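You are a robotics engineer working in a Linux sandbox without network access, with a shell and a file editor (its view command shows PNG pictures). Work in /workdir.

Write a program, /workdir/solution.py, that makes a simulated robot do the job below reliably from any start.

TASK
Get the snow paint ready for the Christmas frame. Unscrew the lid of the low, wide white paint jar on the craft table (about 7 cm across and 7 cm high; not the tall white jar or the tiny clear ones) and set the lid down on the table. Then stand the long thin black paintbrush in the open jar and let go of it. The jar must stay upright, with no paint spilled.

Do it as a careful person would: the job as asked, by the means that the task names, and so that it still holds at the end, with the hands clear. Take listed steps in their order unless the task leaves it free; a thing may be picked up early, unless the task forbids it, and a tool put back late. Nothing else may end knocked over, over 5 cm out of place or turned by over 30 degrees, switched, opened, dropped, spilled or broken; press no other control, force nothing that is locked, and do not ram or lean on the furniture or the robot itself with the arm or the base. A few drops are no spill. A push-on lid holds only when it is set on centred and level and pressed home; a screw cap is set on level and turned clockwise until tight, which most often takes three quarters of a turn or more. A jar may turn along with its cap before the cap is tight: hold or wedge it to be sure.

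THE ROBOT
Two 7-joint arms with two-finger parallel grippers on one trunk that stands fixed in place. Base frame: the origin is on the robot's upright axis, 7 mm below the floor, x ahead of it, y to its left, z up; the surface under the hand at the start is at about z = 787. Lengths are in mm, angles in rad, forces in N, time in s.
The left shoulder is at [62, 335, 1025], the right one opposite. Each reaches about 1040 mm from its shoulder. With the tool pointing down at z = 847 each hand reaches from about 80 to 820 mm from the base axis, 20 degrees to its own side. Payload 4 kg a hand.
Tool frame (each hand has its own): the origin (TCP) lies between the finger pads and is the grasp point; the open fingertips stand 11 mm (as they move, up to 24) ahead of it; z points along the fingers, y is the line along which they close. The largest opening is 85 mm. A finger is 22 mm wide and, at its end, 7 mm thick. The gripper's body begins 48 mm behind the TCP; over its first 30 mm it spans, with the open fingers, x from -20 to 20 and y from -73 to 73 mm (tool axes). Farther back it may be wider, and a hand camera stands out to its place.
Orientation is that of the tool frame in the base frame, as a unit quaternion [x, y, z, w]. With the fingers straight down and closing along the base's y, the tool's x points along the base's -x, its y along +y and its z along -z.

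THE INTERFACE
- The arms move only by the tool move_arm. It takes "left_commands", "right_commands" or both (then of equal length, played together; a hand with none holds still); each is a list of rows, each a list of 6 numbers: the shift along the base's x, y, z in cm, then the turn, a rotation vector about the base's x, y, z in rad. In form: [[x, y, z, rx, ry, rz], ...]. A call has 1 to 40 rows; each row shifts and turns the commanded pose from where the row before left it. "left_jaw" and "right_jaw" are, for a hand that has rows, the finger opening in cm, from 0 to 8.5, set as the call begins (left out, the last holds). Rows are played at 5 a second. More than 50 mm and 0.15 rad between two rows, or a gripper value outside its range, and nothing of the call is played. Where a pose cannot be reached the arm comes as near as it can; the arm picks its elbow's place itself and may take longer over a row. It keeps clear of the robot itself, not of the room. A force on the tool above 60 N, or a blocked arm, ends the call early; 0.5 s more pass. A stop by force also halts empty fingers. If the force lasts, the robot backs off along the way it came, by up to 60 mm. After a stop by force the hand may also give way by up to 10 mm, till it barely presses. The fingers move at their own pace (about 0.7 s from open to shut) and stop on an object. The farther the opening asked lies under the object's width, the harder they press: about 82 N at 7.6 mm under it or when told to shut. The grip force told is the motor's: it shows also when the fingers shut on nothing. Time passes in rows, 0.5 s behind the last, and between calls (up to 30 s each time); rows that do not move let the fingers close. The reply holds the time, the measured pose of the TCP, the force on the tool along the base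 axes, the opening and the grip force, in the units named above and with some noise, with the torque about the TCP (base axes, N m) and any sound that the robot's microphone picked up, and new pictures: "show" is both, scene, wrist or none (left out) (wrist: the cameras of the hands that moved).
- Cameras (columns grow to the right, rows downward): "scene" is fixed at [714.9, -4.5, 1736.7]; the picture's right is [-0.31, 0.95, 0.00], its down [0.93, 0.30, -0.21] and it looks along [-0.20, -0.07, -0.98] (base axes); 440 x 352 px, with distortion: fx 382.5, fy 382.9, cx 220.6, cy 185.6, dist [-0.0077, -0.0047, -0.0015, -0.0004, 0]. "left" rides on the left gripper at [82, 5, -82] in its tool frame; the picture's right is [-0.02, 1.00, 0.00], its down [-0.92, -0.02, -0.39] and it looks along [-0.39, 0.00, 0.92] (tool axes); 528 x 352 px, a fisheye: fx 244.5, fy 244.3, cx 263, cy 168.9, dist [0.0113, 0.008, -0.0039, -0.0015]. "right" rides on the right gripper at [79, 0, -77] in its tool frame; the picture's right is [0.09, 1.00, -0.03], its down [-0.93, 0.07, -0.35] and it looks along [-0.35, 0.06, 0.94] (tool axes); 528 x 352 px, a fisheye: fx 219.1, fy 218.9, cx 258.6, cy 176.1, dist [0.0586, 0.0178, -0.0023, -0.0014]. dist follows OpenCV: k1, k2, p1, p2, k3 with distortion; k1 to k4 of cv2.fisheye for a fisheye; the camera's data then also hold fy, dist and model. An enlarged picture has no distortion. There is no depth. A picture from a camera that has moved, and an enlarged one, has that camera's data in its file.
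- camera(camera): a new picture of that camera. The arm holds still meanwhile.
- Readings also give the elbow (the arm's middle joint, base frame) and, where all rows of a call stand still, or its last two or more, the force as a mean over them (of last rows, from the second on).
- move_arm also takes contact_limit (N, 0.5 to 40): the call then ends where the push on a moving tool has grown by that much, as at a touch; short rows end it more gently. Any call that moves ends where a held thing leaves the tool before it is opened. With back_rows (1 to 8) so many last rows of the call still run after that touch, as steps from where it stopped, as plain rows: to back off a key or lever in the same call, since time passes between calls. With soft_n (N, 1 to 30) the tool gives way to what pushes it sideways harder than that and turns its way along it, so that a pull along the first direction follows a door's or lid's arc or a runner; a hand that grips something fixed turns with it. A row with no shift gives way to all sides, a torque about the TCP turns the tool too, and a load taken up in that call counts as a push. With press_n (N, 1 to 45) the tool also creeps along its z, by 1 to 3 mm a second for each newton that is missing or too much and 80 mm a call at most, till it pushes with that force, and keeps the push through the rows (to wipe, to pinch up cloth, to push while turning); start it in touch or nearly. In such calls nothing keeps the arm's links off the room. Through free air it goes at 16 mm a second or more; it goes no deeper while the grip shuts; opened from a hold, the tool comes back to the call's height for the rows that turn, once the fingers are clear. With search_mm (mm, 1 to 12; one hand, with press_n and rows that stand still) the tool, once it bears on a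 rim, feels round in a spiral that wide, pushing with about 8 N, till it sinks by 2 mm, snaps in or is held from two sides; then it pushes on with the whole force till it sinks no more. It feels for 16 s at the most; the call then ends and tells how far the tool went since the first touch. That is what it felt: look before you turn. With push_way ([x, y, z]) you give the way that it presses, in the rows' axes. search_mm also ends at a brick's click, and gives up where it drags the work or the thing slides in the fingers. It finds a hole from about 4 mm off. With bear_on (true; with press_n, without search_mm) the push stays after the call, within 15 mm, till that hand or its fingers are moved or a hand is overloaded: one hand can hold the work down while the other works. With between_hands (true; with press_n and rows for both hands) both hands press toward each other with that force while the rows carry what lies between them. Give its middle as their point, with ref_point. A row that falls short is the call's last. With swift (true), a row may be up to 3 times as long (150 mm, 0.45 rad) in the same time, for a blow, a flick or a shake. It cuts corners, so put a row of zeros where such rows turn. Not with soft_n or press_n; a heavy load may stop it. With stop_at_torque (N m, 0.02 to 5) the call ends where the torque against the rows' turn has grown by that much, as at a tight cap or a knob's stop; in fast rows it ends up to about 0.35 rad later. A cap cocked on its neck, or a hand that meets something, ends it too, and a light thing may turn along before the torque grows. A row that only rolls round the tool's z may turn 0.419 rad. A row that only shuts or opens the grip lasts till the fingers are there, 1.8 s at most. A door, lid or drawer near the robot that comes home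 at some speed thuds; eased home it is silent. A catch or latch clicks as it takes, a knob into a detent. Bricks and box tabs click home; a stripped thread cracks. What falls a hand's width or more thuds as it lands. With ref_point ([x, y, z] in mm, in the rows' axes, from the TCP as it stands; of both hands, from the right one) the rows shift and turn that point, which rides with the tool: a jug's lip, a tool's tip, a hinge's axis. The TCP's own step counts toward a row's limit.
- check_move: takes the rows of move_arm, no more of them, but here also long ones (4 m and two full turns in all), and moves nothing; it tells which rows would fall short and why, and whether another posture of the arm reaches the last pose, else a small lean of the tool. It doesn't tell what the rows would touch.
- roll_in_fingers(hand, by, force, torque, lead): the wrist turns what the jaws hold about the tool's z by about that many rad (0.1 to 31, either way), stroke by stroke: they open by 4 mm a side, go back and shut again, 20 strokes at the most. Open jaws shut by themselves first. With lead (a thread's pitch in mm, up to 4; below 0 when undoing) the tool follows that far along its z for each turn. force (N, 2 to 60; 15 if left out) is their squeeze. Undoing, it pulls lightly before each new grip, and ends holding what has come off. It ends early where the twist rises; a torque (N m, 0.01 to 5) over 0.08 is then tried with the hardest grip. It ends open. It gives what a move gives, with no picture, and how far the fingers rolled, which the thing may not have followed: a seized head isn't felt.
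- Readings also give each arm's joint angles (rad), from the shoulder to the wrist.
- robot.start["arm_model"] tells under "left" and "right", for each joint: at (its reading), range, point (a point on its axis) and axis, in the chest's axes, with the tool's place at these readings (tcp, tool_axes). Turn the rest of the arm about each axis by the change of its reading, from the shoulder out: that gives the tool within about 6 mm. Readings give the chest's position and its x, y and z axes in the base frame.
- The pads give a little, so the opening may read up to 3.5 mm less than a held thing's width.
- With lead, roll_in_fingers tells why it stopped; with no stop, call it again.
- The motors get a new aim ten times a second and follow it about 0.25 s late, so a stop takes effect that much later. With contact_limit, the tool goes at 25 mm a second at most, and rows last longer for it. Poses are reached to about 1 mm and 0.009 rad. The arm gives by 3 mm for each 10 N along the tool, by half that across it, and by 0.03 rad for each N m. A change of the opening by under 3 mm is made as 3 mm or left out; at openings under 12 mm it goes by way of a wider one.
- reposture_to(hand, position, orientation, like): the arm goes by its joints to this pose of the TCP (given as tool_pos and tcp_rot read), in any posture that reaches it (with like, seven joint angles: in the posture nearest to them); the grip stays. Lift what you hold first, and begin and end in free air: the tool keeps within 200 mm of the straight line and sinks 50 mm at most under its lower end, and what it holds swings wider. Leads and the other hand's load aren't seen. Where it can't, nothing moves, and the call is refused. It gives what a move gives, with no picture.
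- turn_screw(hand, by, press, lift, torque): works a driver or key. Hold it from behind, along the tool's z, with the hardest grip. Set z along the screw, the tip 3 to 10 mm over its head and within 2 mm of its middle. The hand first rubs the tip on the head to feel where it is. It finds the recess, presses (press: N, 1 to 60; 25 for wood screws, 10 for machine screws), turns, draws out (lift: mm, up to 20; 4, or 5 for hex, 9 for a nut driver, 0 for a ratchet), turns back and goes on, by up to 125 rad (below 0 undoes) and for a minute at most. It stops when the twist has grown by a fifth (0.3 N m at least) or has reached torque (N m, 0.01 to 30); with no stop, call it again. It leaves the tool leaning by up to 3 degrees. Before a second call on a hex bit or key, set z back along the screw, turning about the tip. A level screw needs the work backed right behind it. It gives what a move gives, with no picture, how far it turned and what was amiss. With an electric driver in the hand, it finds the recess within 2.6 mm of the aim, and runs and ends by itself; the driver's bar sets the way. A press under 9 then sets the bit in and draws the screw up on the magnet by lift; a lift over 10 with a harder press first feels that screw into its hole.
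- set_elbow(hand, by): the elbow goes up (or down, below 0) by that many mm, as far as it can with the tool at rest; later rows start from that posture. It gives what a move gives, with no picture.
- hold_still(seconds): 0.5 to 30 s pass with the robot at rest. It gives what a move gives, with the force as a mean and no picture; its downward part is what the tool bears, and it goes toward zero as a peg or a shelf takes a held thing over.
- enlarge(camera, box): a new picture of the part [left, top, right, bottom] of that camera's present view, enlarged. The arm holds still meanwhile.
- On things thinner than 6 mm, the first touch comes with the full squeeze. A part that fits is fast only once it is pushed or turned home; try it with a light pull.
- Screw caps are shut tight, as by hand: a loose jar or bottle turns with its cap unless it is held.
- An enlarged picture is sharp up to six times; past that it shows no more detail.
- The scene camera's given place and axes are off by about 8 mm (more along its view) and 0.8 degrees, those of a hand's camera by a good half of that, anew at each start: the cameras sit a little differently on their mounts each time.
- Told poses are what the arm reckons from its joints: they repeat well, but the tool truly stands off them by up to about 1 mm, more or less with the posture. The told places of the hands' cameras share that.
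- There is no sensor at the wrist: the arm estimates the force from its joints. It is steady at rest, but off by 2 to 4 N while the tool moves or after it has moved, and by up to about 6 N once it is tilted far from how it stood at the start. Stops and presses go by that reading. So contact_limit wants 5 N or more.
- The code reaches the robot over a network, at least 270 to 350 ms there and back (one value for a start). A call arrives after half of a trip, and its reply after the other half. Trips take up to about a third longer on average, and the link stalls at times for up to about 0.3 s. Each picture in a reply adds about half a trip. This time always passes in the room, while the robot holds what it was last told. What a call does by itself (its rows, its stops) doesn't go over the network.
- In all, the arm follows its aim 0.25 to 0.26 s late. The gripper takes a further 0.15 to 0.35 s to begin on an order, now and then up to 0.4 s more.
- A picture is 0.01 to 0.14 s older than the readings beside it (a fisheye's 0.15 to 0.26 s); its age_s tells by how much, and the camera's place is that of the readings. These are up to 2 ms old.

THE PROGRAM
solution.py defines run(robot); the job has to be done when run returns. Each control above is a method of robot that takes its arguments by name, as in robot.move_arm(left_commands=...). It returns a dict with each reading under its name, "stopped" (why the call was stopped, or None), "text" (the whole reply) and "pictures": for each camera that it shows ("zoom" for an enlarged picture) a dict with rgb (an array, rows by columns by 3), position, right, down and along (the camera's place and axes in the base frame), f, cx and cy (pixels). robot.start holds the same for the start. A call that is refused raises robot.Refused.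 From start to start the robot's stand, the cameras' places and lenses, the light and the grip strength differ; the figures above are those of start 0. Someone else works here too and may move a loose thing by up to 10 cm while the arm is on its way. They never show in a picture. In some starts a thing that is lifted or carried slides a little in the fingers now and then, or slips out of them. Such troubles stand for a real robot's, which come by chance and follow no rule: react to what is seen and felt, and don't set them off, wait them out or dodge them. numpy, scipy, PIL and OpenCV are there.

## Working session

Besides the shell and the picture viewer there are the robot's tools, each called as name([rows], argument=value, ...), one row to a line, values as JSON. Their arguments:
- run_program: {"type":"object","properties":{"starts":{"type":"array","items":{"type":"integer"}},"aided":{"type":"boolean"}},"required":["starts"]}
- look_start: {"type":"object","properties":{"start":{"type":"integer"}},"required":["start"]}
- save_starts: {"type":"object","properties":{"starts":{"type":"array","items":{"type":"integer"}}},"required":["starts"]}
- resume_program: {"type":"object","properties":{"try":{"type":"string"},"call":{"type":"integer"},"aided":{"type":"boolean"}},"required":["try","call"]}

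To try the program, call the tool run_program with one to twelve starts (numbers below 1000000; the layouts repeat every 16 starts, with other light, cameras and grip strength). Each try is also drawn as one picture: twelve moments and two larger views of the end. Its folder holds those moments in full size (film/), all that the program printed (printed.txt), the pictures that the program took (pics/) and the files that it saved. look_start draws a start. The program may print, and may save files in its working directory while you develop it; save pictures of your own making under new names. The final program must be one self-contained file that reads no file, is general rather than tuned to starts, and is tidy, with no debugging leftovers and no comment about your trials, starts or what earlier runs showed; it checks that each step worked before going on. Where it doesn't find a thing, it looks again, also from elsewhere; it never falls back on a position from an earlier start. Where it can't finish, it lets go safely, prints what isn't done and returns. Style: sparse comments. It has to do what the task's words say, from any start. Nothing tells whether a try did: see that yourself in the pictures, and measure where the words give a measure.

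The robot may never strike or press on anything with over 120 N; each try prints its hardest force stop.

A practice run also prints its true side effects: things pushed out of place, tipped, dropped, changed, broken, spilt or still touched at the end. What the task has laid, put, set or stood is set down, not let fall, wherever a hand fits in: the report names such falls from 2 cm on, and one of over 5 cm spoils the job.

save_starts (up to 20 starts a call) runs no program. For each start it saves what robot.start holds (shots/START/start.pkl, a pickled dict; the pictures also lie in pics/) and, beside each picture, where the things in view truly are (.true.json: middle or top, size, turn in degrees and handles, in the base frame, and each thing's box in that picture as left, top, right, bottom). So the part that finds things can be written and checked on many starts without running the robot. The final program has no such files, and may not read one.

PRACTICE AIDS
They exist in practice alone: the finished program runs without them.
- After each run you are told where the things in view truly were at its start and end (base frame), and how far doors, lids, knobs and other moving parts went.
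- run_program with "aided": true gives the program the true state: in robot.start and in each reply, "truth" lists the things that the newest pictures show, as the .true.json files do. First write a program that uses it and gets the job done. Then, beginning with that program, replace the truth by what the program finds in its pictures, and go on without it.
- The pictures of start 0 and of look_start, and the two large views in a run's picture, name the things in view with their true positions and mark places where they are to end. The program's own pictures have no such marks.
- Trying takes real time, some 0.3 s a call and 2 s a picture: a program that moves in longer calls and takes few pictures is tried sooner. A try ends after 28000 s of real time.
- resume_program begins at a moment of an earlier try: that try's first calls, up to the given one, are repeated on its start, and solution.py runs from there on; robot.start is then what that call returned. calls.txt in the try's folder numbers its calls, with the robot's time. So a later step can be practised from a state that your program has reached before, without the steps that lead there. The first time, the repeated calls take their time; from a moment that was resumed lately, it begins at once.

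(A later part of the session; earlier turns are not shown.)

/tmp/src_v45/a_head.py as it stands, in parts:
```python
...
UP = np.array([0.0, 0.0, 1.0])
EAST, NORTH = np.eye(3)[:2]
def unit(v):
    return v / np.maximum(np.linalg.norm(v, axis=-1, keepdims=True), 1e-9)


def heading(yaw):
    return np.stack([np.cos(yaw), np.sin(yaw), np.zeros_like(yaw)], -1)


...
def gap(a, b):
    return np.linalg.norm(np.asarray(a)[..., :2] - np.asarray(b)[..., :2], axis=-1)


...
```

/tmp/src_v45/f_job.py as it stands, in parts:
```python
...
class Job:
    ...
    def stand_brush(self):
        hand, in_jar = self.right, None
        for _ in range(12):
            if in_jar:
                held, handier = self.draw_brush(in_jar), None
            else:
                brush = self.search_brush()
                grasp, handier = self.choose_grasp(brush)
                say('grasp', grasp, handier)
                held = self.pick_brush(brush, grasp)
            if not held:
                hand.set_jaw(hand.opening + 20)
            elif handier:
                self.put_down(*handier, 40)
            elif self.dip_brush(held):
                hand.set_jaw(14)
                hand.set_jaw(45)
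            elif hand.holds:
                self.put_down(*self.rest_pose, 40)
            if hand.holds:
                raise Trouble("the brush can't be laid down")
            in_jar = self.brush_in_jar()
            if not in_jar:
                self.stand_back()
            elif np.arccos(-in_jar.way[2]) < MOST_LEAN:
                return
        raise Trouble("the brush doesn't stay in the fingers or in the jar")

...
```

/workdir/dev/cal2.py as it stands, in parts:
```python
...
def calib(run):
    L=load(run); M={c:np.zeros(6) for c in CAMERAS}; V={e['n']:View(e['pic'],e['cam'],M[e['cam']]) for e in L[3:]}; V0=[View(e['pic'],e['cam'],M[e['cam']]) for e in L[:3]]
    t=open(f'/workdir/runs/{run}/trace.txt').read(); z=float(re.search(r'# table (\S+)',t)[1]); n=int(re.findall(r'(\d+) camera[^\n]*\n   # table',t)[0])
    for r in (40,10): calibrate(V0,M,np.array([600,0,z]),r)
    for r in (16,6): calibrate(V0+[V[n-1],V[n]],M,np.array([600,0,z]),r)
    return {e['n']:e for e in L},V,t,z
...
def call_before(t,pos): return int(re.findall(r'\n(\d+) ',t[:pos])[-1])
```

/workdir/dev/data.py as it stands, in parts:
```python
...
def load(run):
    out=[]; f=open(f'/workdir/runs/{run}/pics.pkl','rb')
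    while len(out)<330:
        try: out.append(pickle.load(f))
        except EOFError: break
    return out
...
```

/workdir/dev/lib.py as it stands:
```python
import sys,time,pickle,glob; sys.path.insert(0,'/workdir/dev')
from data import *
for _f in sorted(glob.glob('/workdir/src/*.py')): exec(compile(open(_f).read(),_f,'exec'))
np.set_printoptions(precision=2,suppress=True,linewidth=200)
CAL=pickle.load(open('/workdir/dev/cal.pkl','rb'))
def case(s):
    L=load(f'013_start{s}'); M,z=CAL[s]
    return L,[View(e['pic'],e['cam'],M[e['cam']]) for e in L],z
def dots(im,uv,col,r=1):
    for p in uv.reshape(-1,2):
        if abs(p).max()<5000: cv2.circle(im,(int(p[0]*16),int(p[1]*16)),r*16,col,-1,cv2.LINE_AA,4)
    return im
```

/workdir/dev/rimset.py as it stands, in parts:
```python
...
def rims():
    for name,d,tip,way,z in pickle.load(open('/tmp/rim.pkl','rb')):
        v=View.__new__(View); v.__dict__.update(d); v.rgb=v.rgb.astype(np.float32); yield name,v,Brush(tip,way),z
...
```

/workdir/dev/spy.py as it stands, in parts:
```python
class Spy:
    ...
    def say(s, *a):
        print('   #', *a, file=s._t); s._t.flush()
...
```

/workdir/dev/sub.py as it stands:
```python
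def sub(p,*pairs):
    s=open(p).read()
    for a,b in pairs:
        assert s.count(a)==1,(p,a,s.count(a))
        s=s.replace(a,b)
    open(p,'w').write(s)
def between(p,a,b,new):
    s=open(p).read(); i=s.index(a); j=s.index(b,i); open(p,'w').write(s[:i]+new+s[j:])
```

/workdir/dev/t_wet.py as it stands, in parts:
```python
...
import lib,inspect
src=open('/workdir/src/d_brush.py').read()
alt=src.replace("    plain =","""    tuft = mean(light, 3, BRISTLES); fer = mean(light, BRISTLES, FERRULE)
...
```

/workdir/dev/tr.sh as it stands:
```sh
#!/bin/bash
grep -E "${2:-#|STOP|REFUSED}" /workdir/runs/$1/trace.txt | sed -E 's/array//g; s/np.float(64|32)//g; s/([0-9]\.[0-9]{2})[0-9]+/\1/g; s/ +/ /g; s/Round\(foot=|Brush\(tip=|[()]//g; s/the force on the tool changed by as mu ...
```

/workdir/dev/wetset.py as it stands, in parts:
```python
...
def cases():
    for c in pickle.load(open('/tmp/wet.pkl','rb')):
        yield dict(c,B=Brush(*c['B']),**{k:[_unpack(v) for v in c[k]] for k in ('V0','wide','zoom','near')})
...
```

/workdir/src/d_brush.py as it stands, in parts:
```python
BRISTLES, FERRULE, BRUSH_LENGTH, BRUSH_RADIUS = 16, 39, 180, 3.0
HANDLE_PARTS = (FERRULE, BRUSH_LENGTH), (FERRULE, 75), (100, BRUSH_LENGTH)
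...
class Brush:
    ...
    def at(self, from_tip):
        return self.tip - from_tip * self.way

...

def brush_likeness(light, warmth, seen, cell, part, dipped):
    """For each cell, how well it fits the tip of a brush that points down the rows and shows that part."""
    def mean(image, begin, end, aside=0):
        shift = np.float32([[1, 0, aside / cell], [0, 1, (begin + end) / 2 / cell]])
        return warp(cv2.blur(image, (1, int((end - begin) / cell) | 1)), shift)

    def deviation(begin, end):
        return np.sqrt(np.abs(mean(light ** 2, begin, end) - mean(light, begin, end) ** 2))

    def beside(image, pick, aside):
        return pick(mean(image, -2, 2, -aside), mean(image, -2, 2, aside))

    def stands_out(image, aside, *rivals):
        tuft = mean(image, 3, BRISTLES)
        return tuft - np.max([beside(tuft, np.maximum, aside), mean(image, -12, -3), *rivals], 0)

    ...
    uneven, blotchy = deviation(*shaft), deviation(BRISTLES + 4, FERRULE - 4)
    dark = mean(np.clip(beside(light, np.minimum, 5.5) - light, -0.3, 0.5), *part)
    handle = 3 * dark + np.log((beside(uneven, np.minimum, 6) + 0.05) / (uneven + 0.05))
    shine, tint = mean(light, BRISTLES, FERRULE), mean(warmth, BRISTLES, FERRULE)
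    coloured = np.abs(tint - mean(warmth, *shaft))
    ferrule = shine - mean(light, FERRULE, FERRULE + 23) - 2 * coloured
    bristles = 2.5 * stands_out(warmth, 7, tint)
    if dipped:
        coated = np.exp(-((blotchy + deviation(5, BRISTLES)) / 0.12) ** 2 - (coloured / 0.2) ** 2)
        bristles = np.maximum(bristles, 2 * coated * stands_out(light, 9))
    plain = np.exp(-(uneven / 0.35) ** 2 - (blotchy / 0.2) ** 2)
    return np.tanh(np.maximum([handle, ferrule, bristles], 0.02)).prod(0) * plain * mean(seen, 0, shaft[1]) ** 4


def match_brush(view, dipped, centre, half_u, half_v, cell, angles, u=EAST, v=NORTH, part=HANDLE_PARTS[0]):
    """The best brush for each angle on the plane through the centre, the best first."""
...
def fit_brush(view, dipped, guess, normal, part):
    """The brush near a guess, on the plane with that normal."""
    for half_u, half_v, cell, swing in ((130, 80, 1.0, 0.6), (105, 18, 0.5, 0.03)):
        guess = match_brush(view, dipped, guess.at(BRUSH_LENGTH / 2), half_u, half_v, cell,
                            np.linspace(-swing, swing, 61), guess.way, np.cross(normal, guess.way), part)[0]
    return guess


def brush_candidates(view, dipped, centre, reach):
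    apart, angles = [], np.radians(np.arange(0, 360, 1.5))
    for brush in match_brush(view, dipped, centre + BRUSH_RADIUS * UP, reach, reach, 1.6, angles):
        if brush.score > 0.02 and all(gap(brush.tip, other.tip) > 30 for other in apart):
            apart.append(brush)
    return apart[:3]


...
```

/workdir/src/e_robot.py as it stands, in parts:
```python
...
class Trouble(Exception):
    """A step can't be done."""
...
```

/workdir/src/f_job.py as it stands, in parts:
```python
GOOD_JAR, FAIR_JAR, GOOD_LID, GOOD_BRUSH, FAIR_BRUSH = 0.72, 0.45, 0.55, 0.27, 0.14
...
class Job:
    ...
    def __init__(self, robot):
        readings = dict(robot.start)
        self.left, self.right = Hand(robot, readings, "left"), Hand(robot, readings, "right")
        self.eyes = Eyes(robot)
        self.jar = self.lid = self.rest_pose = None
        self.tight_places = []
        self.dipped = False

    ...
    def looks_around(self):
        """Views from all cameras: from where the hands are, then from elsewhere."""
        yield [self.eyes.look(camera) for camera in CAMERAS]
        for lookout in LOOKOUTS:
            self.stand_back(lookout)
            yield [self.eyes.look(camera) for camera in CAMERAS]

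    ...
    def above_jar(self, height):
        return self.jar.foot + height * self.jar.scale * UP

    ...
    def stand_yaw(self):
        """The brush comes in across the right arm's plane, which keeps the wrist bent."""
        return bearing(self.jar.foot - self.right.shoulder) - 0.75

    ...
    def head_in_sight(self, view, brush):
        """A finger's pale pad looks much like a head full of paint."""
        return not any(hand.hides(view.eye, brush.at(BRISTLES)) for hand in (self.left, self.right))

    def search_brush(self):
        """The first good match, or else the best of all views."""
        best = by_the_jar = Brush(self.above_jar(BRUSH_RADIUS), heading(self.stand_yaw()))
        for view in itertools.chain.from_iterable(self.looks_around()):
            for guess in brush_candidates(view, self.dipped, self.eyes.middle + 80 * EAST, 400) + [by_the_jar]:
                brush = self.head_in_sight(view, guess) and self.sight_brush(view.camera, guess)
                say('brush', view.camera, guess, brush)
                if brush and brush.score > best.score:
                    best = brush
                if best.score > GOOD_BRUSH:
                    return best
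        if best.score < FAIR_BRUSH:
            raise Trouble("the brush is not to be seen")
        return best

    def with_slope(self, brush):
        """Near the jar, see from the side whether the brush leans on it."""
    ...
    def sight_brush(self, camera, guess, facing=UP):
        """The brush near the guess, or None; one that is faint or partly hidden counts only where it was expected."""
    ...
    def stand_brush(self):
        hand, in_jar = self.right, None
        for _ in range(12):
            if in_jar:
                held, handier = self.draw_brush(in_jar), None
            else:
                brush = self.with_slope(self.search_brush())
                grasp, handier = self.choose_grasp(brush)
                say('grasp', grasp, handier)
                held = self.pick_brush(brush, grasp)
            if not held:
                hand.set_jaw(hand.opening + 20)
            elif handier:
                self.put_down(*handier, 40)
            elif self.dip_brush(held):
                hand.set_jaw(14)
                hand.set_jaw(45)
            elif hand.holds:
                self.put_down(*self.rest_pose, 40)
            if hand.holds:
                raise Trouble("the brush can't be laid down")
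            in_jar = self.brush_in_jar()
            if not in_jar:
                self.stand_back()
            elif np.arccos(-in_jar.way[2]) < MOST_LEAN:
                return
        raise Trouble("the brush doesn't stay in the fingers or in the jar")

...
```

```bash
cd /workdir/dev; while pgrep -f "wfeat.py 0" | grep -qv $$; do sleep 5; [ /tmp/wf0.pkl -nt /tmp/wf1.pkl ] && break; done; ls -la /tmp/wf?.pkl; cat > t_w14.py <<'E'
import pickle,numpy as np,sys
R=sum((pickle.load(open(f'/tmp/wf{i}.pkl','rb')) for i in (0,1)),[])
globals().update({k:np.array([r[k] for r in R]) for k in R[0]})
T=lambda x:np.tanh(np.maximum(x,.02))
def rep(nm,sc):
    out=nm.ljust(8)
    for kd,js in (('wide',(0,)),('wide',(2,)),('zoom',(0,)),('zoom',(1,)),('zoom',(2,)),('near',(0,1)),('rim',(0,))):
        m=(kind==kd)&np.isin(j,js); t=sc[m&(y==1)]; f=np.sort(sc[m&(y==0)])[::-1]
        out+=f" |{kd[0]}{js[0]} "+'/'.join(f'{100*v:.0f}' for v in np.percentile(t,[5,20,50]))+' F'+'/'.join(f'{100*v:.0f}' for v in f[[0,5]])
    print(out)
H=T(3*dark+ratio); plain=np.exp(-(uneven/.35)**2-(fdev/.2)**2)*seen**4
P=np.minimum(p9,pbey); E=np.exp(-((fdev+hdev)/.12)**2-(tintd/.2)**2)
S=lambda painted:H*T(step-2*tintd)*T(np.maximum(2.5*warm,painted))*plain
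rep('now',S(2*P*E))
for nm,J in (('b7',sharp-shb7.clip(0)),('bd',sharp-shbd.clip(0)),('s2',sh2-sh2b.clip(0)),('st',step-stb.clip(0)),('b7x2',sharp-2*shb7.clip(0))):
    rep(nm,S(E*np.maximum(2*P,J)))
    rep(nm+'x2',S(2*E*np.maximum(P,J)))
    rep(nm+'only',S(2*E*J))
    rep(nm+'soft',S(np.maximum(2*P*E,J*E**.3)))
m=(kind=='rim')&(y==1)
for k in 'dark ratio uneven step fdev hdev sharp shb7'.split(): print(k,np.round(globals()[k][m],2))
E
python3 t_w14.py
```

```text
-rw-r--r-- 1 agent agent 404707 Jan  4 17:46 /tmp/wf0.pkl
-rw-r--r-- 1 agent agent 359156 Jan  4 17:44 /tmp/wf1.pkl
now      |w0 9/14/23 F6/2 |w2 1/5/17 F8/4 |z0 28/38/44 F4/1 |z1 1/12/34 F3/1 |z2 1/9/28 F2/1 |n0 2/9/26 F7/3 |r0 1/1/1 F11/1
b7       |w0 10/15/23 F34/21 |w2 3/10/18 F21/16 |z0 32/39/44 F47/9 |z1 1/15/36 F57/13 |z2 3/16/33 F59/11 |n0 3/10/27 F18/9 |r0 10/13/28 F37/23
b7x2     |w0 14/23/31 F47/37 |w2 4/17/25 F37/29 |z0 36/44/53 F59/17 |z1 2/24/45 F72/25 |z2 5/21/45 F72/19 |n0 5/13/28 F28/17 |r0 20/24/47 F50/39
b7only   |w0 6/18/29 F47/37 |w2 3/10/22 F37/29 |z0 25/33/50 F59/17 |z1 2/24/44 F72/25 |z2 4/15/40 F72/19 |n0 1/8/22 F28/17 |r0 20/24/47 F50/39
b7soft   |w0 14/20/26 F39/32 |w2 3/14/23 F30/25 |z0 32/39/44 F51/21 |z1 5/24/39 F60/26 |z2 8/22/36 F64/19 |n0 5/12/27 F22/17 |r0 24/30/35 F39/37
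bd       |w0 9/14/23 F19/13 |w2 3/10/18 F21/11 |z0 28/38/44 F30/3 |z1 1/12/36 F27/10 |z2 2/14/29 F39/7 |n0 2/10/26 F12/6 |r0 4/7/13 F32/12
bdx2     |w0 13/21/26 F34/24 |w2 3/13/24 F33/20 |z0 32/40/47 F49/7 |z1 2/12/41 F47/19 |z2 4/16/36 F61/13 |n0 3/12/27 F21/12 |r0 8/10/26 F47/21
bdonly   |w0 2/11/23 F34/24 |w2 1/4/18 F33/20 |z0 17/27/42 F49/7 |z1 1/5/30 F47/19 |z2 2/8/30 F61/13 |n0 0/3/19 F21/12 |r0 5/9/26 F47/21
bdsoft   |w0 14/19/25 F37/20 |w2 3/11/21 F23/16 |z0 28/38/44 F35/9 |z1 4/17/36 F39/20 |z2 6/16/32 F45/12 |n0 2/10/26 F15/13 |r0 7/15/27 F33/13
s2       |w0 11/18/23 F28/19 |w2 3/12/19 F24/15 |z0 31/39/44 F43/7 |z1 1/13/36 F50/16 |z2 3/16/33 F54/10 |n0 3/10/27 F16/9 |r0 9/13/22 F39/21
s2x2     |w0 16/23/33 F47/34 |w2 4/18/26 F39/26 |z0 37/44/53 F57/13 |z1 3/21/45 F69/29 |z2 5/22/45 F70/19 |n0 5/12/28 F28/17 |r0 17/24/40 F51/35
s2only   |w0 8/19/28 F47/34 |w2 4/9/22 F39/26 |z0 20/37/49 F57/13 |z1 3/20/43 F69/29 |z2 5/12/42 F70/19 |n0 1/6/20 F28/17 |r0 17/24/40 F51/35
s2soft   |w0 16/21/27 F44/29 |w2 3/15/24 F32/23 |z0 33/39/44 F48/15 |z1 5/25/39 F53/25 |z2 8/20/36 F60/18 |n0 4/12/27 F20/17 |r0 18/25/35 F40/29
st       |w0 10/15/23 F16/13 |w2 3/11/18 F16/11 |z0 28/39/44 F34/6 |z1 1/12/36 F44/14 |z2 2/15/32 F36/7 |n0 2/10/27 F22/6 |r0 5/11/16 F31/15
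stx2     |w0 13/23/31 F30/21 |w2 3/17/26 F28/19 |z0 36/43/52 F51/12 |z1 3/17/45 F65/26 |z2 4/18/45 F58/12 |n0 4/11/27 F34/12 |r0 10/21/30 F47/27
stonly   |w0 9/19/26 F30/21 |w2 3/12/23 F28/19 |z0 24/37/46 F51/12 |z1 3/17/39 F65/26 |z2 4/11/44 F58/12 |n0 1/6/19 F34/12 |r0 10/21/30 F47/27
stsoft   |w0 13/21/25 F27/17 |w2 3/14/23 F20/16 |z0 29/39/44 F38/13 |z1 6/19/38 F47/24 |z2 8/17/35 F42/13 |n0 3/10/27 F25/15 |r0 7/17/30 F32/22
b7x2     |w0 10/15/23 F23/12 |w2 3/9/18 F21/13 |z0 32/39/44 F47/5 |z1 1/14/34 F40/13 |z2 3/13/32 F58/9 |n0 3/10/27 F18/9 |r0 6/12/22 F37/16
b7x2x2   |w0 14/21/30 F39/20 |w2 3/13/25 F37/22 |z0 35/42/51 F58/10 |z1 2/18/43 F62/25 |z2 5/21/40 F72/17 |n0 5/12/28 F28/17 |r0 11/24/40 F50/29
b7x2only |w0 1/5/25 F39/20 |w2 1/2/20 F37/22 |z0 1/9/47 F58/10 |z1 1/4/30 F62/25 |z2 1/5/33 F72/17 |n0 1/3/17 F28/17 |r0 11/24/40 F50/29
b7x2soft |w0 14/20/26 F39/20 |w2 3/12/22 F29/19 |z0 32/39/44 F51/12 |z1 4/18/36 F58/26 |z2 8/20/34 F63/18 |n0 4/11/27 F22/16 |r0 13/24/33 F38/27
dark [0.22 0.23 0.23 0.14 0.22 0.14 0.23 0.26 0.16 0.04 0.04 0.2  0.18 0.22
 0.07]
ratio [1.48 1.22 1.5  1.48 1.52 1.19 1.35 1.6  1.47 1.4  1.29 1.54 1.44 1.41
 1.28]
uneven [0.03 0.05 0.03 0.03 0.03 0.06 0.04 0.02 0.03 0.03 0.05 0.03 0.03 0.03
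 0.04]
step [0.91 0.94 0.91 0.9  0.93 0.82 0.88 0.99 0.91 0.86 0.89 0.98 0.85 0.99
 0.83]
fdev [0.03 0.02 0.01 0.01 0.02 0.02 0.02 0.04 0.02 0.01 0.02 0.01 0.02 0.01
 0.01]
hdev [0.01 0.08 0.1  0.15 0.05 0.11 0.11 0.04 0.01 0.04 0.11 0.05 0.11 0.02
 0.01]
sharp [0.85 0.92 0.92 0.92 0.83 0.78 0.9  0.93 0.92 0.82 0.89 1.   0.8  1.
 0.77]
shb7 [ 0.23 -0.02  0.46 -0.15  0.22 -0.01 -0.07 -0.17  0.08  0.04  0.21 -0.03
 -0.01 -0.06  0.05]
```

```bash
cd /workdir/dev; sed -i '/^for nm,J/,$d' t_w14.py; cat >> t_w14.py <<'E'
J=sharp-shb7.clip(0); C=np.exp(-(tintd/.2)**2)
for a in (.08,.12):
    rep(f'u{a}',S(np.maximum(2*P*E,J*C*np.exp(-((uneven+fdev)/a)**2))))
    rep(f'ud{a}',S(np.maximum(2*P*E,5*dark.clip(0)*J*C*np.exp(-((uneven+fdev)/a)**2))))
    rep(f'ur{a}',S(np.maximum(2*P*E,(ratio-.7).clip(0)*1.5*J*C*np.exp(-((uneven+fdev)/a)**2))))
rep('hr',S(np.maximum(2*P*E,(3*dark+ratio-1).clip(0)*J*C*np.exp(-(fdev/.05)**2))))
sc=S(J*C*np.exp(-((uneven+fdev)/.12)**2))
for i in np.argsort(-sc*(y==0))[:12]: print(name[i],kind[i],j[i],np.round(tip[i][:2]),np.round(way[i][:2],1),f'{sc[i]:.2f}',' '.join(f'{k}={globals()[k][i]:.2f}' for k in 'dark ratio uneven step fdev hdev sharp shb7 hs'.split()))
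E
python3 t_w14.py
```

```text
now      |w0 9/14/23 F6/2 |w2 1/5/17 F8/4 |z0 28/38/44 F4/1 |z1 1/12/34 F3/1 |z2 1/9/28 F2/1 |n0 2/9/26 F7/3 |r0 1/1/1 F11/1
u0.08    |w0 9/14/23 F10/6 |w2 2/6/18 F10/6 |z0 31/38/44 F4/1 |z1 1/17/34 F26/3 |z2 4/21/31 F14/1 |n0 2/10/26 F14/5 |r0 18/21/28 F11/2
ud0.08   |w0 9/14/23 F8/4 |w2 1/6/17 F11/6 |z0 28/39/44 F4/1 |z1 1/17/36 F40/3 |z2 1/14/28 F20/1 |n0 2/10/26 F7/3 |r0 5/13/27 F11/3
ur0.08   |w0 9/14/23 F6/3 |w2 1/6/17 F8/4 |z0 32/39/44 F4/1 |z1 1/12/34 F24/2 |z2 4/21/31 F9/1 |n0 2/10/26 F12/4 |r0 15/23/30 F11/1
u0.12    |w0 9/15/23 F19/13 |w2 3/10/18 F19/10 |z0 32/38/44 F9/6 |z1 3/18/36 F33/7 |z2 4/21/34 F35/4 |n0 2/10/27 F21/5 |r0 25/29/34 F17/7
ud0.12   |w0 9/14/23 F16/7 |w2 1/6/17 F20/9 |z0 28/39/44 F16/4 |z1 1/18/40 F56/10 |z2 2/14/29 F47/5 |n0 2/10/26 F7/3 |r0 7/19/32 F12/10
ur0.12   |w0 9/15/23 F11/4 |w2 2/6/18 F9/4 |z0 32/39/44 F6/2 |z1 1/12/34 F31/3 |z2 4/21/33 F17/1 |n0 2/10/26 F18/5 |r0 22/28/36 F11/2
hr       |w0 9/14/23 F6/4 |w2 1/6/17 F16/4 |z0 28/39/44 F23/3 |z1 1/12/34 F35/3 |z2 1/14/31 F45/2 |n0 2/10/26 F7/3 |r0 17/23/36 F11/8
9.6 zoom 2 [ 565. -168.] [ 0.1 -1. ] 0.35 dark=0.29 ratio=0.74 uneven=0.10 step=1.54 fdev=0.00 hdev=0.02 sharp=1.44 shb7=0.02 hs=-0.03
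9.3 zoom 1 [ 434. -373.] [-0.7 -0.8] 0.33 dark=0.33 ratio=1.32 uneven=0.02 step=0.88 fdev=0.03 hdev=0.07 sharp=0.80 shb7=0.07 hs=0.01
14.0 zoom 1 [ 618. -231.] [0.9 0.5] 0.33 dark=0.24 ratio=0.66 uneven=0.10 step=1.71 fdev=0.01 hdev=0.00 sharp=1.59 shb7=0.46 hs=0.03
9.0 zoom 1 [ 594. -106.] [ 0.8 -0.6] 0.30 dark=0.47 ratio=0.66 uneven=0.07 step=1.43 fdev=0.05 hdev=0.07 sharp=1.40 shb7=-0.01 hs=-0.17
1.0 wide 1 [445. 139.] [-0.1 -1. ] 0.29 dark=-0.01 ratio=1.03 uneven=0.02 step=0.99 fdev=0.02 hdev=0.05 sharp=0.84 shb7=0.05 hs=-0.02
14.0 zoom 2 [ 533. -192.] [0.1 1. ] 0.27 dark=0.20 ratio=0.63 uneven=0.11 step=1.59 fdev=0.00 hdev=0.00 sharp=1.62 shb7=0.32 hs=0.02
412348.3 zoom 2 [ 527. -200.] [-0.1 -1. ] 0.25 dark=0.26 ratio=0.63 uneven=0.09 step=1.45 fdev=0.00 hdev=0.00 sharp=1.33 shb7=0.12 hs=0.01
5.5 near 1 [509. -96.] [0.8 0.7] 0.21 dark=-0.05 ratio=1.28 uneven=0.05 step=0.90 fdev=0.02 hdev=0.62 sharp=0.65 shb7=0.00 hs=-0.61
9.0 wide 0 [ 550. -142.] [-0.1  1. ] 0.19 dark=0.08 ratio=0.65 uneven=0.08 step=1.31 fdev=0.01 hdev=0.01 sharp=1.17 shb7=0.39 hs=0.06
18.0 wide 2 [417. 142.] [-0.4  0.9] 0.19 dark=0.22 ratio=1.00 uneven=0.06 step=0.75 fdev=0.03 hdev=0.05 sharp=0.73 shb7=-0.07 hs=-0.18
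5.4 near 1 [507. -95.] [1.  0.2] 0.18 dark=-0.01 ratio=1.13 uneven=0.06 step=0.98 fdev=0.01 hdev=0.75 sharp=0.77 shb7=0.00 hs=-1.02
9.0 wide 1 [771. 171.] [ 0.5 -0.9] 0.18 dark=-0.04 ratio=0.90 uneven=0.06 step=0.73 fdev=0.01 hdev=0.34 sharp=0.66 shb7=-0.02 hs=-0.54
```

```bash
cd /workdir && PYTHONPATH=dev python3 - <<'E'
from sub import sub
sub('src/d_brush.py',
("""        coated = np.exp(-((blotchy + deviation(5, BRISTLES)) / 0.12) ** 2 - (coloured / 0.2) ** 2)
        bristles = np.maximum(bristles, 2 * coated * stands_out(light, 9))
""","""        joint = mean(light, FERRULE - 6, FERRULE - 1) - mean(light, FERRULE + 1, FERRULE + 6)
        on_white = (joint - beside(joint, np.maximum, 7).clip(0)) * np.exp(-((blotchy + uneven) / 0.08) ** 2)
        on_dark = 2 * stands_out(light, 9) * np.exp(-((blotchy + deviation(5, BRISTLES)) / 0.12) ** 2)
        bristles = np.maximum(bristles, np.maximum(on_white, on_dark) * np.exp(-(coloured / 0.2) ** 2))
"""))
E
python3 dev/build.py dev dev/wetdrop.py
```

```text
1092 lines
```

run_program(starts=[36,2,3,8,13,22], aided=true)

```text
start 36: the program ran to its end; ended at 727 s after 458 calls; force stops 0; side effects: none; picture: runs/052_start36/film.png
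truly, at the start (base frame, mm): snow paint jar middle [613.0, -130.0, 817.0], turned -94.0 degrees; fine paintbrush middle [803.0, 41.0, 792.0], turned 22.0 degrees; snow paint jar lid middle [613.0, -130.0, 847.0], turned -94.0 degrees; soft dusting brush middle [622.0, -334.0, 794.0], turned -51.0 degrees; flat paintbrush middle [667.0, -277.0, 793.0], turned -54.0 degrees; clear wrapper middle [740.0, 63.0, 794.0], its own corners [[706.0, 68.0, 789.0], [713.0, 43.0, 789.0], [773.0, 66.0, 789.0], [769.0, 80.0, 789.0]], 72% lying open
truly, at the end (base frame, mm): snow paint jar middle [613.0, -131.0, 817.0], turned -95.0 degrees; fine paintbrush middle [518.0, -91.0, 821.0], turned -21.0 degrees; fox card middle [718.0, 353.0, 789.0], turned -100.0 degrees; clear wrapper middle [740.0, 63.0, 794.0], its own corners [[706.0, 68.0, 789.0], [713.0, 43.0, 789.0], [773.0, 66.0, 789.0], [769.0, 80.0, 789.0]], 72% lying open; paper deer cutout middle [784.0, 373.0, 790.0], turned 23.0 degrees; snow paint jar lid middle [504.0, -177.0, 797.0], turned -53.0 degrees; Christmas frame middle [862.0, 212.0, 803.0], turned -87.0 degrees; soft dusting brush middle [622.0, -334.0, 794.0], turned -51.0 degrees; flat paintbrush middle [667.0, -277.0, 793.0], turned -54.0 degrees; paste spatula middle [828.0, -16.0, 796.0], turned -147.0 degrees; black star charm middle [1014.0, 241.0, 791.0], turned 97.0 degrees; sponge middle [813.0, -395.0, 805.0]; small sorting dish middle [810.0, -199.0, 802.0], turned -98.0 degrees
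Not done: stand the brush in the jar (the brush doesn't stay in the fingers or in the jar).

start 2: the program ran to its end; ended at 592 s after 352 calls; force stops 0; side effects: none; picture: runs/052_start2/film.png
truly, at the start (base frame, mm): snow paint jar middle [545.0, -193.0, 803.0], turned -97.0 degrees; fine paintbrush middle [755.0, -8.0, 778.0], turned 17.0 degrees; snow paint jar lid middle [545.0, -193.0, 833.0], turned -97.0 degrees; soft dusting brush middle [543.0, -357.0, 780.0], turned -73.0 degrees; flat paintbrush middle [630.0, -348.0, 779.0], turned -88.0 degrees; clear wrapper middle [693.0, 19.0, 780.0], its own corners [[660.0, 27.0, 775.0], [665.0, 2.0, 775.0], [726.0, 19.0, 775.0], [723.0, 34.0, 775.0]], 72% lying open; small sorting dish middle [754.0, -293.0, 787.0], turned -36.0 degrees; sponge middle [729.0, -427.0, 791.0]; fox card middle [681.0, 330.0, 775.0], turned 117.0 degrees
truly, at the end (base frame, mm): snow paint jar middle [544.0, -193.0, 803.0], turned -97.0 degrees; fine paintbrush middle [514.0, -180.0, 846.0], turned -25.0 degrees; fox card middle [681.0, 330.0, 775.0], turned 117.0 degrees; snow paint jar lid middle [433.0, -229.0, 783.0], turned -56.0 degrees; clear wrapper middle [693.0, 19.0, 780.0], its own corners [[660.0, 27.0, 775.0], [665.0, 2.0, 775.0], [726.0, 19.0, 775.0], [723.0, 34.0, 775.0]], 72% lying open; soft dusting brush middle [543.0, -357.0, 780.0], turned -73.0 degrees; frosted paper sprig middle [742.0, 345.0, 775.0], turned 40.0 degrees; paper deer cutout middle [763.0, 325.0, 776.0], turned 18.0 degrees; flat paintbrush middle [630.0, -348.0, 779.0], turned -88.0 degrees; Christmas frame middle [828.0, 157.0, 789.0], turned -92.0 degrees; paper hat cutout middle [721.0,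 425.0, 776.0], turned 96.0 degrees; paste spatula middle [774.0, -67.0, 782.0], turned -152.0 degrees; paper baubles cutout middle [770.0, 399.0, 776.0], turned -136.0 degrees; sponge middle [729.0, -427.0, 791.0]; small sorting dish middle [754.0, -293.0, 787.0], turned -36.0 degrees
Done: the lid lies on the table and the brush stands in the jar.

start 3: the program ran to its end; ended at 530 s after 310 calls; force stops 0; side effects: none; picture: runs/052_start3/film.png
truly, at the start (base frame, mm): snow paint jar middle [601.0, -104.0, 813.0], turned -113.0 degrees; fine paintbrush middle [795.0, 68.0, 788.0], turned 17.0 degrees; snow paint jar lid middle [601.0, -104.0, 843.0], turned -113.0 degrees; soft dusting brush middle [592.0, -293.0, 790.0], turned -49.0 degrees; flat paintbrush middle [679.0, -264.0, 789.0], turned -81.0 degrees; small sorting dish middle [764.0, -190.0, 798.0], turned -111.0 degrees; sponge middle [775.0, -370.0, 801.0]; paste spatula middle [815.0, 9.0, 792.0], turned -152.0 degrees; clear wrapper middle [734.0, 95.0, 790.0], its own corners [[700.0, 102.0, 785.0], [706.0, 77.0, 785.0], [767.0, 95.0, 785.0], [764.0, 110.0, 785.0]], 72% lying open
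truly, at the end (base frame, mm): snow paint jar middle [601.0, -103.0, 813.0], turned -112.0 degrees; fine paintbrush middle [570.0, -94.0, 856.0], turned -18.0 degrees; fox card middle [699.0, 423.0, 785.0], turned -41.0 degrees; clear wrapper middle [734.0, 95.0, 790.0], its own corners [[700.0, 102.0, 785.0], [706.0, 77.0, 785.0], [767.0, 95.0, 785.0], [764.0, 110.0, 785.0]], 72% lying open; frosted paper sprig middle [782.0, 421.0, 785.0], turned 40.0 degrees; snow paint jar lid middle [496.0, -155.0, 793.0], turned -71.0 degrees; paper deer cutout middle [803.0, 400.0, 786.0], turned 18.0 degrees; soft dusting brush middle [592.0, -293.0, 790.0], turned -49.0 degrees; Christmas frame middle [868.0, 233.0, 799.0], turned -92.0 degrees; paper hat cutout middle [761.0, 500.0, 786.0], turned 96.0 degrees; paper baubles cutout middle [810.0, 475.0, 786.0], turned -136.0 degrees; flat paintbrush middle [679.0, -264.0, 789.0], turned -81.0 degrees; paste spatula middle [815.0, 9.0, 792.0], turned -152.0 degrees; paper poinsettia middle [801.0, 514.0, 785.0], turned 57.0 degrees; foam tape roll middle [792.0, 579.0, 789.0], turned -95.0 degrees; sponge middle [775.0, -370.0, 801.0]
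Done: the lid lies on the table and the brush stands in the jar.

start 8: the program ran to its end; ended at 466 s after 276 calls; force stops 0; side effects: none; picture: runs/052_start8/film.png
truly, at the start (base frame, mm): snow paint jar middle [640.0, -113.0, 814.0], turned -80.0 degrees; fine paintbrush middle [824.0, 65.0, 788.0], turned 22.0 degrees; snow paint jar lid middle [640.0, -113.0, 843.0], turned -80.0 degrees; soft dusting brush middle [650.0, -295.0, 791.0], turned -101.0 degrees; flat paintbrush middle [742.0, -248.0, 790.0], turned -75.0 degrees
truly, at the end (base frame, mm): snow paint jar middle [641.0, -114.0, 814.0], turned -79.0 degrees; fine paintbrush middle [611.0, -102.0, 857.0], turned -22.0 degrees; clear wrapper middle [761.0, 87.0, 790.0], its own corners [[727.0, 92.0, 785.0], [734.0, 67.0, 785.0], [794.0, 90.0, 785.0], [790.0, 104.0, 786.0]], 72% lying open; Christmas frame middle [884.0, 236.0, 800.0], turned -87.0 degrees; snow paint jar lid middle [532.0, -161.0, 793.0], turned -38.0 degrees; soft dusting brush middle [650.0, -295.0, 791.0], turned -101.0 degrees; paste spatula middle [849.0, 8.0, 792.0], turned -147.0 degrees; flat paintbrush middle [742.0, -248.0, 790.0], turned -75.0 degrees; small sorting dish middle [803.0, -110.0, 798.0], turned -134.0 degrees; black star charm middle [1035.0, 264.0, 787.0], turned 97.0 degrees; snow flake jar middle [1044.0, 189.0, 805.0], turned -91.0 degrees
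Done: the lid lies on the table and the brush stands in the jar.

start 13: the program ran to its end; ended at 352 s after 173 calls; force stops 0; side effects: none; picture: runs/052_start13/film.png
truly, at the start (base frame, mm): snow paint jar middle [562.0, -90.0, 814.0], turned -87.0 degrees; fine paintbrush middle [764.0, 95.0, 789.0], turned 21.0 degrees; snow paint jar lid middle [562.0, -90.0, 844.0], turned -87.0 degrees
truly, at the end (base frame, mm): snow paint jar middle [561.0, -91.0, 814.0], turned -87.0 degrees; fine paintbrush middle [466.0, -63.0, 819.0], turned -16.0 degrees; clear wrapper middle [701.0, 118.0, 791.0], its own corners [[667.0, 123.0, 786.0], [674.0, 99.0, 786.0], [734.0, 120.0, 786.0], [730.0, 135.0, 787.0]], 72% lying open; snow paint jar lid middle [454.0, -145.0, 794.0], turned -46.0 degrees; soft dusting brush middle [605.0, -251.0, 791.0], turned -104.0 degrees; Christmas frame middle [826.0, 265.0, 800.0], turned -88.0 degrees; paste spatula middle [787.0, 37.0, 793.0], turned -148.0 degrees; flat paintbrush middle [686.0, -209.0, 791.0], turned -81.0 degrees; sponge middle [729.0, -373.0, 802.0]
Not done: stand the brush in the jar (the brush lies out of reach).

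start 22: the program ran to its end; ended at 422 s after 257 calls; force stops 0; side effects: none; picture: runs/052_start22/film.png
truly, at the start (base frame, mm): snow paint jar middle [582.0, -87.0, 808.0], turned -102.0 degrees; fine paintbrush middle [750.0, 157.0, 783.0], turned 29.0 degrees; snow paint jar lid middle [582.0, -87.0, 838.0], turned -102.0 degrees; soft dusting brush middle [678.0, -261.0, 785.0], turned -71.0 degrees; flat paintbrush middle [694.0, -165.0, 784.0], turned -71.0 degrees; clear wrapper middle [685.0, 172.0, 785.0], its own corners [[651.0, 172.0, 780.0], [661.0, 149.0, 780.0], [717.0, 178.0, 780.0], [711.0, 192.0, 780.0]], 72% lying open; sponge middle [820.0, -274.0, 796.0]; small sorting dish middle [778.0, -42.0, 793.0], turned -131.0 degrees; paste spatula middle [781.0, 104.0, 787.0], turned -141.0 degrees
truly, at the end (base frame, mm): snow paint jar middle [579.0, -88.0, 808.0], turned -102.0 degrees; fine paintbrush middle [547.0, -78.0, 852.0], turned -17.0 degrees; clear wrapper middle [685.0, 172.0, 785.0], its own corners [[651.0, 172.0, 780.0], [661.0, 149.0, 780.0], [717.0, 178.0, 780.0], [711.0, 192.0, 780.0]], 72% lying open; Christmas frame middle [789.0, 334.0, 794.0], turned -80.0 degrees; paper deer cutout middle [692.0, 485.0, 781.0], turned 29.0 degrees; frosted paper sprig middle [667.0, 501.0, 780.0], turned 51.0 degrees; fox card middle [612.0, 528.0, 780.0], turned -79.0 degrees; snow paint jar lid middle [478.0, -141.0, 788.0], turned -62.0 degrees; paste spatula middle [781.0, 104.0, 787.0], turned -141.0 degrees; paper leaf middle [721.0, 506.0, 780.0], turned -123.0 degrees; paper leaf middle [714.0, 532.0, 780.0], turned -29.0 degrees; paper leaf sprig middle [752.0, 502.0, 780.0], turned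 -62.0 degrees; paper hat cutout middle [631.0, 575.0, 781.0], turned 107.0 degrees; paper baubles cutout middle [684.0, 560.0, 781.0], turned -125.0 degrees; paper leaf middle [714.0, 547.0, 780.0], turned -77.0 degrees; soft dusting brush middle [678.0, -261.0, 785.0], turned -71.0 degrees
Done: the lid lies on the table and the brush stands in the jar.
```

```bash
cd /workdir; dev/tr.sh 052_start36 '# (brush|over|grasp|slope|LOST|part \()|TRUTH fine|STOP' | sed -n '/LOST 1/,$p' | head -24 | cut -c1-170; echo;  dev/tr.sh 052_start13 '# (brush|over|grasp|slope|LOST)|TRUTH fine|check_move' | sed -n '/LOST 1/,$p' | grep -vE 'brush (left|right).*(False|None|score=0.0[0-9])$' | cut -c1-170 | head -30
```

```text
 # LOST 1
 TRUTH fine paintbrush [518.0, -91.0, 821.0] -21.0 20 [787.0, 854.0]
 # part 39, 180 0.18 2
 # brush scene [ 570.47, -131.58, 790.31], way=[-0.57, 0.82, 0. ], score=0.11 [ 572.13, -130.47, 790.31], way=[-0.56, 0.83, 0. ], score=0.18
 # part 39, 180 0.13 11
 # brush scene [ 843.2 , -209.6 , 790.31], way=[-0., -1., -0.], score=0.09 [ 834.27, -203.15, 790.31], way=[-0.07, -1. , 0. ], score=0.13
 # part 39, 180 0.07 4
 # brush scene [ 673.75, -123.63, 790.31], way=[-0.41, 0.91, 0. ], score=0.07 [ 674.49, -127.69, 790.31], way=[-0.42, 0.91, 0. ], score=0.06
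 # part 39, 180 0.31 27
 # brush scene [ 612.27, -132.92, 791.37], way=[ 0.92, -0.39, 0. ], score=0.0 [ 590.33, -117.57, 791.37], way=[ 0.94, -0.35, 0. ], score=0.30
 # part 39, 180 0.22 59
 # slope [ 595.29, -119.42, 850.48], way=[ 0.88, -0.33, 0.34], score=0.21
 # grasp 94, 0, 42 None
 # part 39, 180 0.16 3
 # over brush [ 597.54, -121.46, 851.5 ], way=[ 0.88, -0.34, 0.34], score=0.15
 # part 39, 180 0.09 151
 # part 39, 75 0.55 81
 # part 100, 180 0.19 96
 # over brush None
 # part 39, 180 0.17 2
 # brush scene [ 570.47, -131.58, 790.31], way=[-0.57, 0.82, 0. ], score=0.10 [ 572.41, -130.89, 790.31], way=[-0.56, 0.83, 0. ], score=0.17
 # part 39, 180 0.14 13
 # brush scene [ 845.56, -210.14, 790.31], way=[ 0.03, -1. , 0. ], score=0.07 [ 834.46, -203.25, 790.31], way=[-0.06, -1. , 0. ], score=0.13
 # part 39, 180 0.07 4

 # LOST 1
 TRUTH fine paintbrush [466.0, -63.0, 819.0] -16.0 22 [784.0, 853.0]
 # brush scene [544.11, -96.15, 789.53], way=[ 0.94, -0.33, 0. ], score=0.08 [543.62, -96.06, 789.53], way=[ 0.94, -0.35, 0. ], score=0.18
 # brush scene [391.78, 189.96, 789.53], way=[ 0.28, -0.96, 0. ], score=0.06 None
 # brush scene [ 940.25, -112.86, 789.53], way=[-0.57, -0.82, -0. ], score=0.05 [ 939.52, -112.96, 789.53], way=[-0.56, -0.83, 0. ], score=0.03
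 # brush scene [560.04, -92.5 , 790.08], way=[ 0.96, -0.29, 0. ], score=0.0 [543.51, -95.79, 790.08], way=[ 0.94, -0.34, 0. ], score=0.18
 # brush right [560.34, -46.48, 789.53], way=[ 1. , -0.03, 0. ], score=0.11 [557.19, -50.34, 789.53], way=[ 1. , -0.05, 0. ], score=0.22
 # brush right [ 795.64, -107.06, 789.53], way=[-0.03, -1. , -0. ], score=0.09 [ 796.37, -109.58, 789.53], way=[-0.02, -1. , 0. ], score=0.10
 # brush right [560.04, -92.5 , 790.08], way=[ 0.96, -0.29, 0. ], score=0.0 [559.82, -46.83, 790.08], way=[ 1. , -0.02, 0. ], score=0.20
 # brush scene [544.11, -96.15, 789.53], way=[ 0.94, -0.33, 0. ], score=0.08 [543.62, -96.06, 789.53], way=[ 0.94, -0.35, 0. ], score=0.18
 # brush scene [390.78, 189.19, 789.53], way=[ 0.26, -0.97, 0. ], score=0.06 None
 # brush scene [ 492.73, -231.15, 789.53], way=[0.16, 0.99, 0. ], score=0.05 [ 494.66, -238.08, 789.53], way=[0.17, 0.98, 0. ], score=0.05
 # brush scene [560.04, -92.5 , 790.08], way=[ 0.96, -0.29, 0. ], score=0.0 [543.51, -95.79, 790.08], way=[ 0.94, -0.34, 0. ], score=0.18
 # brush right [553.94, -46.32, 789.53], way=[ 1. , -0.03, 0. ], score=0.07 [556.81, -49.98, 789.53], way=[ 1. , -0.05, 0. ], score=0.23
 # brush right [560.04, -92.5 , 790.08], way=[ 0.96, -0.29, 0. ], score=0.0 [559.82, -46.75, 790.08], way=[ 1. , -0.02, 0. ], score=0.19
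 # brush scene [ 597.17, -106.19, 789.53], way=[0.78, 0.63, 0. ], score=0.20 [ 598.03, -105.67, 789.53], way=[0.78, 0.62, 0. ], score=0.38
 # slope [ 528.06, -161.53, 817.11], way=[0.65, 0.52, 0.55], score=0.31
167 check_move t=331.2 right hand would fall short: row 3,4,5,6,7,8 row 3: joint 4,5 at its end 1 is at the shoulder; short by 10.0 mm and 0.03 rad; another postur
168 check_move t=331.2 right hand would fall short: row 3,4,5,6,7,8 row 3: joint 4 at its end 1 is at the shoulder; short by 20.0 mm and 0.05 rad; no clear posture 
169 check_move t=331.2 right hand would fall short: row 3,4,5,6,7,8 row 3: joint 4 at its end 1 is at the shoulder; short by 27.0 mm and 0.07 rad; no clear posture r
170 check_move t=331.2 right hand would fall short: row 3,4,5,6,7,8 row 3: joint 4 at its end 1 is at the shoulder; short by 22.0 mm and 0.05 rad; no clear posture 
171 check_move t=331.2 right hand would fall short: row 3,4,5,6,7,8 row 3: joint 4 at its end 1 is at the shoulder; short by 22.0 mm and 0.05 rad; no clear posture 
172 check_move t=331.2 right hand would fall short: row 3,4,5,6,7,8 row 3: joint 4 at its end 1 is at the shoulder; short by 22.0 mm and 0.05 rad; no clear posture 
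```

```bash
cd /workdir/dev; cat > t_w15.py <<'E'
from wetset import *
from rimset import rims
import lib
cv2.setNumThreads(1)
if sys.argv[1]=='dark':
    src=open('/workdir/src/d_brush.py').read().replace('np.maximum(on_white, on_dark)','on_dark'); ns=dict(vars(lib)); exec(src,ns); lib.brush_likeness=ns['brush_likeness']
def narrow(view,guess,normal,part):
    for half_u, half_v, cell, swing in ((115, 35, 1.0, 0.15), (105, 18, 0.5, 0.03)):
        guess = match_brush(view, 1, guess.at(90), half_u, half_v, cell, np.linspace(-swing, swing, 21), guess.way, np.cross(normal, guess.way), part)[0]
    return guess
rng=np.random.default_rng(0); out=[]
def test(name,v,B):
    n=unit(UP-UP@B.way*B.way); g=Brush(B.tip+rng.normal(0,2,2)@[B.way,np.cross(n,B.way)],B.way)
    d=lambda b:(float(b.score),np.linalg.norm(b.tip-g.tip),np.linalg.norm(b.at(94)-B.at(94)))
    out.append((name,[d(fit_brush(v,1,g,n,p)) for p in HANDLE_PARTS],[d(narrow(v,g,n,p)) for p in HANDLE_PARTS]))
for c in cases():
    for j,v in enumerate(c['near']): test(f"{c['name']}/{j}",v,c['B'])
for name,v,B,z in rims():
    if name in '1_2.142 1_2.263 1_2.265 1_36.226 1_36.228 0_412348.269 0_412348.295'.split(): test(name+'/r',v,B)
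pickle.dump(out,open(f'/tmp/w15{sys.argv[1]}.pkl','wb'))
E
(python3 t_w15.py dark > /tmp/o0 2>&1 &) ; python3 t_w15.py both; cat /tmp/o0; cat > t_w16.py <<'E'
import pickle
for var in ('dark','both'):
    R=pickle.load(open(f'/tmp/w15{var}.pkl','rb'))
    def now(W,N):
        for k,b in enumerate(W):
            if b[0]>.06 and k==0 or b[0]>.01 and b[1]<12: return b
    def nar(W,N):
        if W[0][0]>.06: return W[0]
        return max([b for b in N if b[0]>.03 and b[1]<12],default=None)
    def nar2(W,N):
        if W[0][0]>.06 and W[0][1]<12: return W[0]
        return max([b for b in N if b[0]>.03 and b[1]<12]+[W[0]]*(W[0][0]>.06),default=None)
    for f in (now,nar,nar2):
        r=[(n,f(W,N)) for n,W,N in R]
        print(var,f.__name__,len(r),[f"{n}:{b and round(b[2])}" for n,b in r if not b or (b[1]>12 if n[-1]=='2' else b[2]>7)])
E
python3 t_w16.py
```

```text
dark now 106 ['412348.5/0:42', '1_36.228/r:None']
dark nar 106 ['1_36.228/r:None']
dark nar2 106 ['1_36.228/r:None']
both now 106 ['412348.5/0:42', '1_2.142/r:104']
both nar 106 ['412348.5/2:None', '1_2.142/r:104']
both nar2 106 ['412348.5/2:None']
```

```bash
cd /workdir && PYTHONPATH=dev python3 - <<'E'
from sub import sub
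sub('src/d_brush.py',
("""        joint = mean(light, FERRULE - 6, FERRULE - 1) - mean(light, FERRULE + 1, FERRULE + 6)
        on_white = (joint - beside(joint, np.maximum, 7).clip(0)) * np.exp(-((blotchy + uneven) / 0.08) ** 2)
        on_dark = 2 * stands_out(light, 9) * np.exp(-((blotchy + deviation(5, BRISTLES)) / 0.12) ** 2)
        bristles = np.maximum(bristles, np.maximum(on_white, on_dark) * np.exp(-(coloured / 0.2) ** 2))
""","""        coated = np.exp(-((blotchy + deviation(5, BRISTLES)) / 0.12) ** 2 - (coloured / 0.2) ** 2)
        bristles = np.maximum(bristles, 2 * coated * stands_out(light, 9))
"""))
sub('src/f_job.py',
("        self.tight_places = []\n","        self.tight_places, self.tried_tips = [], []\n"),
("""        \"\"\"The first good match, or else the best of all views.\"\"\"
        best = by_the_jar = Brush(self.above_jar(BRUSH_RADIUS), heading(self.stand_yaw()))
        for view in itertools.chain.from_iterable(self.looks_around()):
            for guess in brush_candidates(view, self.dipped, self.eyes.middle + 80 * EAST, 400) + [by_the_jar]:
                brush = self.head_in_sight(view, guess) and self.sight_brush(view.camera, guess)
                say('brush', view.camera, guess, brush)
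                if brush and brush.score > best.score:
                    best = brush
                if best.score > GOOD_BRUSH:
                    return best
        if best.score < FAIR_BRUSH:
            raise Trouble("the brush is not to be seen")
        return best
""","""        \"\"\"The first good match, or else the best of all views; a place tried in vain counts for less.\"\"\"
        best = None
        for brush in self.brush_sightings():
            brush.score *= 0.75 ** sum(gap(brush.tip, tip) < 15 for tip in self.tried_tips)
            if brush.score > (best.score if best else FAIR_BRUSH):
                best = brush
            if brush.score > GOOD_BRUSH:
                break
        if not best:
            raise Trouble("the brush is not to be seen")
        self.tried_tips.append(best.tip)
        return self.with_slope(best)
"""),
("""    def search_brush(self):
""","""    def brush_sightings(self):
        by_the_jar = Brush(self.above_jar(BRUSH_RADIUS), heading(self.stand_yaw()))
        for view in itertools.chain.from_iterable(self.looks_around()):
            for guess in brush_candidates(view, self.dipped, self.eyes.middle + 80 * EAST, 400) + [by_the_jar]:
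                brush = self.head_in_sight(view, guess) and self.sight_brush(view.camera, guess)
                say('brush', view.camera, guess, brush)
                if brush:
                    yield brush

    def search_brush(self):
"""),
("brush = self.with_slope(self.search_brush())","brush = self.search_brush()"))
E
cat > dev/t_dry.py <<'E'
# replays the dry sightings of earlier development runs with the present matcher
from cal2 import *
cv2.setNumThreads(1)
for r in sorted(glob.glob('/workdir/runs/03[67]_*'))[int(sys.argv[1])::2]:
    run=r.split('/')[-1]; L,V,t,z=calib(run); out=[]
    m=re.search(r'# brush scene Brush\(.*\) Brush\(tip=array\((\[[^]]*\])\), way=array\((\[[^]]*\])',t)
    B=Brush(np.array(eval(m[1])),unit(np.array(eval(m[2])))); n=call_before(t,m.start())
    w=max(k for k in V if k<n-1 and V[k].camera=='scene')
    out.append(','.join(f"{'*' if gap(b.tip,B.tip)<15 else ''}{b.score:.2f}" for b in brush_candidates(V[w],False,np.array([680,0,z]),400)))
    for m in list(re.finditer(r'# part \(39, 180\) ([\d.]+) (\d+)',t))[:4]:
        n=call_before(t,m.start())
        for k,p in enumerate(HANDLE_PARTS):
            b=fit_brush(V[n],False,B,UP,p); d=gap(b.tip,B.tip)
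            if b.score>.06 and k==0 or b.score>.01 and d<12: break
        else: k='NONE'
        out.append(f'{m[1]}>{k}:{b.score:.2f}@{d:.0f}')
    print(run[9:],*out,flush=True)
E
cd dev; (python3 t_dry.py 0 > /tmp/o0 2>&1 &) ; python3 t_dry.py 1; sleep 15; cat /tmp/o0
```

```text
12 *0.27,0.05,0.04 0.58>0:0.59@1 0.32>0:0.31@4 0.18>0:0.18@3 0.08>0:0.08@5
3 *0.19 0.55>0:0.55@0 0.31>0:0.31@1 0.24>0:0.24@1 0.12>0:0.12@1
45 *0.22,0.03 0.54>0:0.54@0 0.35>0:0.35@2 0.24>0:0.24@2 0.12>0:0.12@3
47 *0.26,0.04,0.03 0.57>0:0.57@0 0.37>0:0.37@2 0.26>0:0.25@1 0.08>0:0.08@1
49 *0.26,0.07,0.03 0.55>0:0.55@0 0.36>0:0.36@1 0.29>0:0.29@2 0.11>0:0.11@1
51 *0.26,0.04,0.02 0.52>0:0.52@0 0.38>0:0.38@2 0.26>0:0.26@2 0.11>0:0.11@1
53 *0.10 0.25>0:0.25@0 0.3>0:0.30@1 0.18>0:0.18@1 0.06>0:0.06@2
55 *0.22,0.03,0.02 0.48>0:0.48@0 0.34>0:0.34@5 0.24>0:0.23@5 0.14>0:0.14@4
10 *0.27,0.02 0.48>0:0.48@0 0.23>0:0.23@2 0.14>0:0.13@3 0.12>0:0.11@3
Traceback (most recent call last):
  File "/workdir/dev/t_dry.py", line 7, in <module>
    B=Brush(np.array(eval(m[1])),unit(np.array(eval(m[2])))); n=call_before(t,m.start())
                          ~^^^
TypeError: 'NoneType' object is not subscriptable
```

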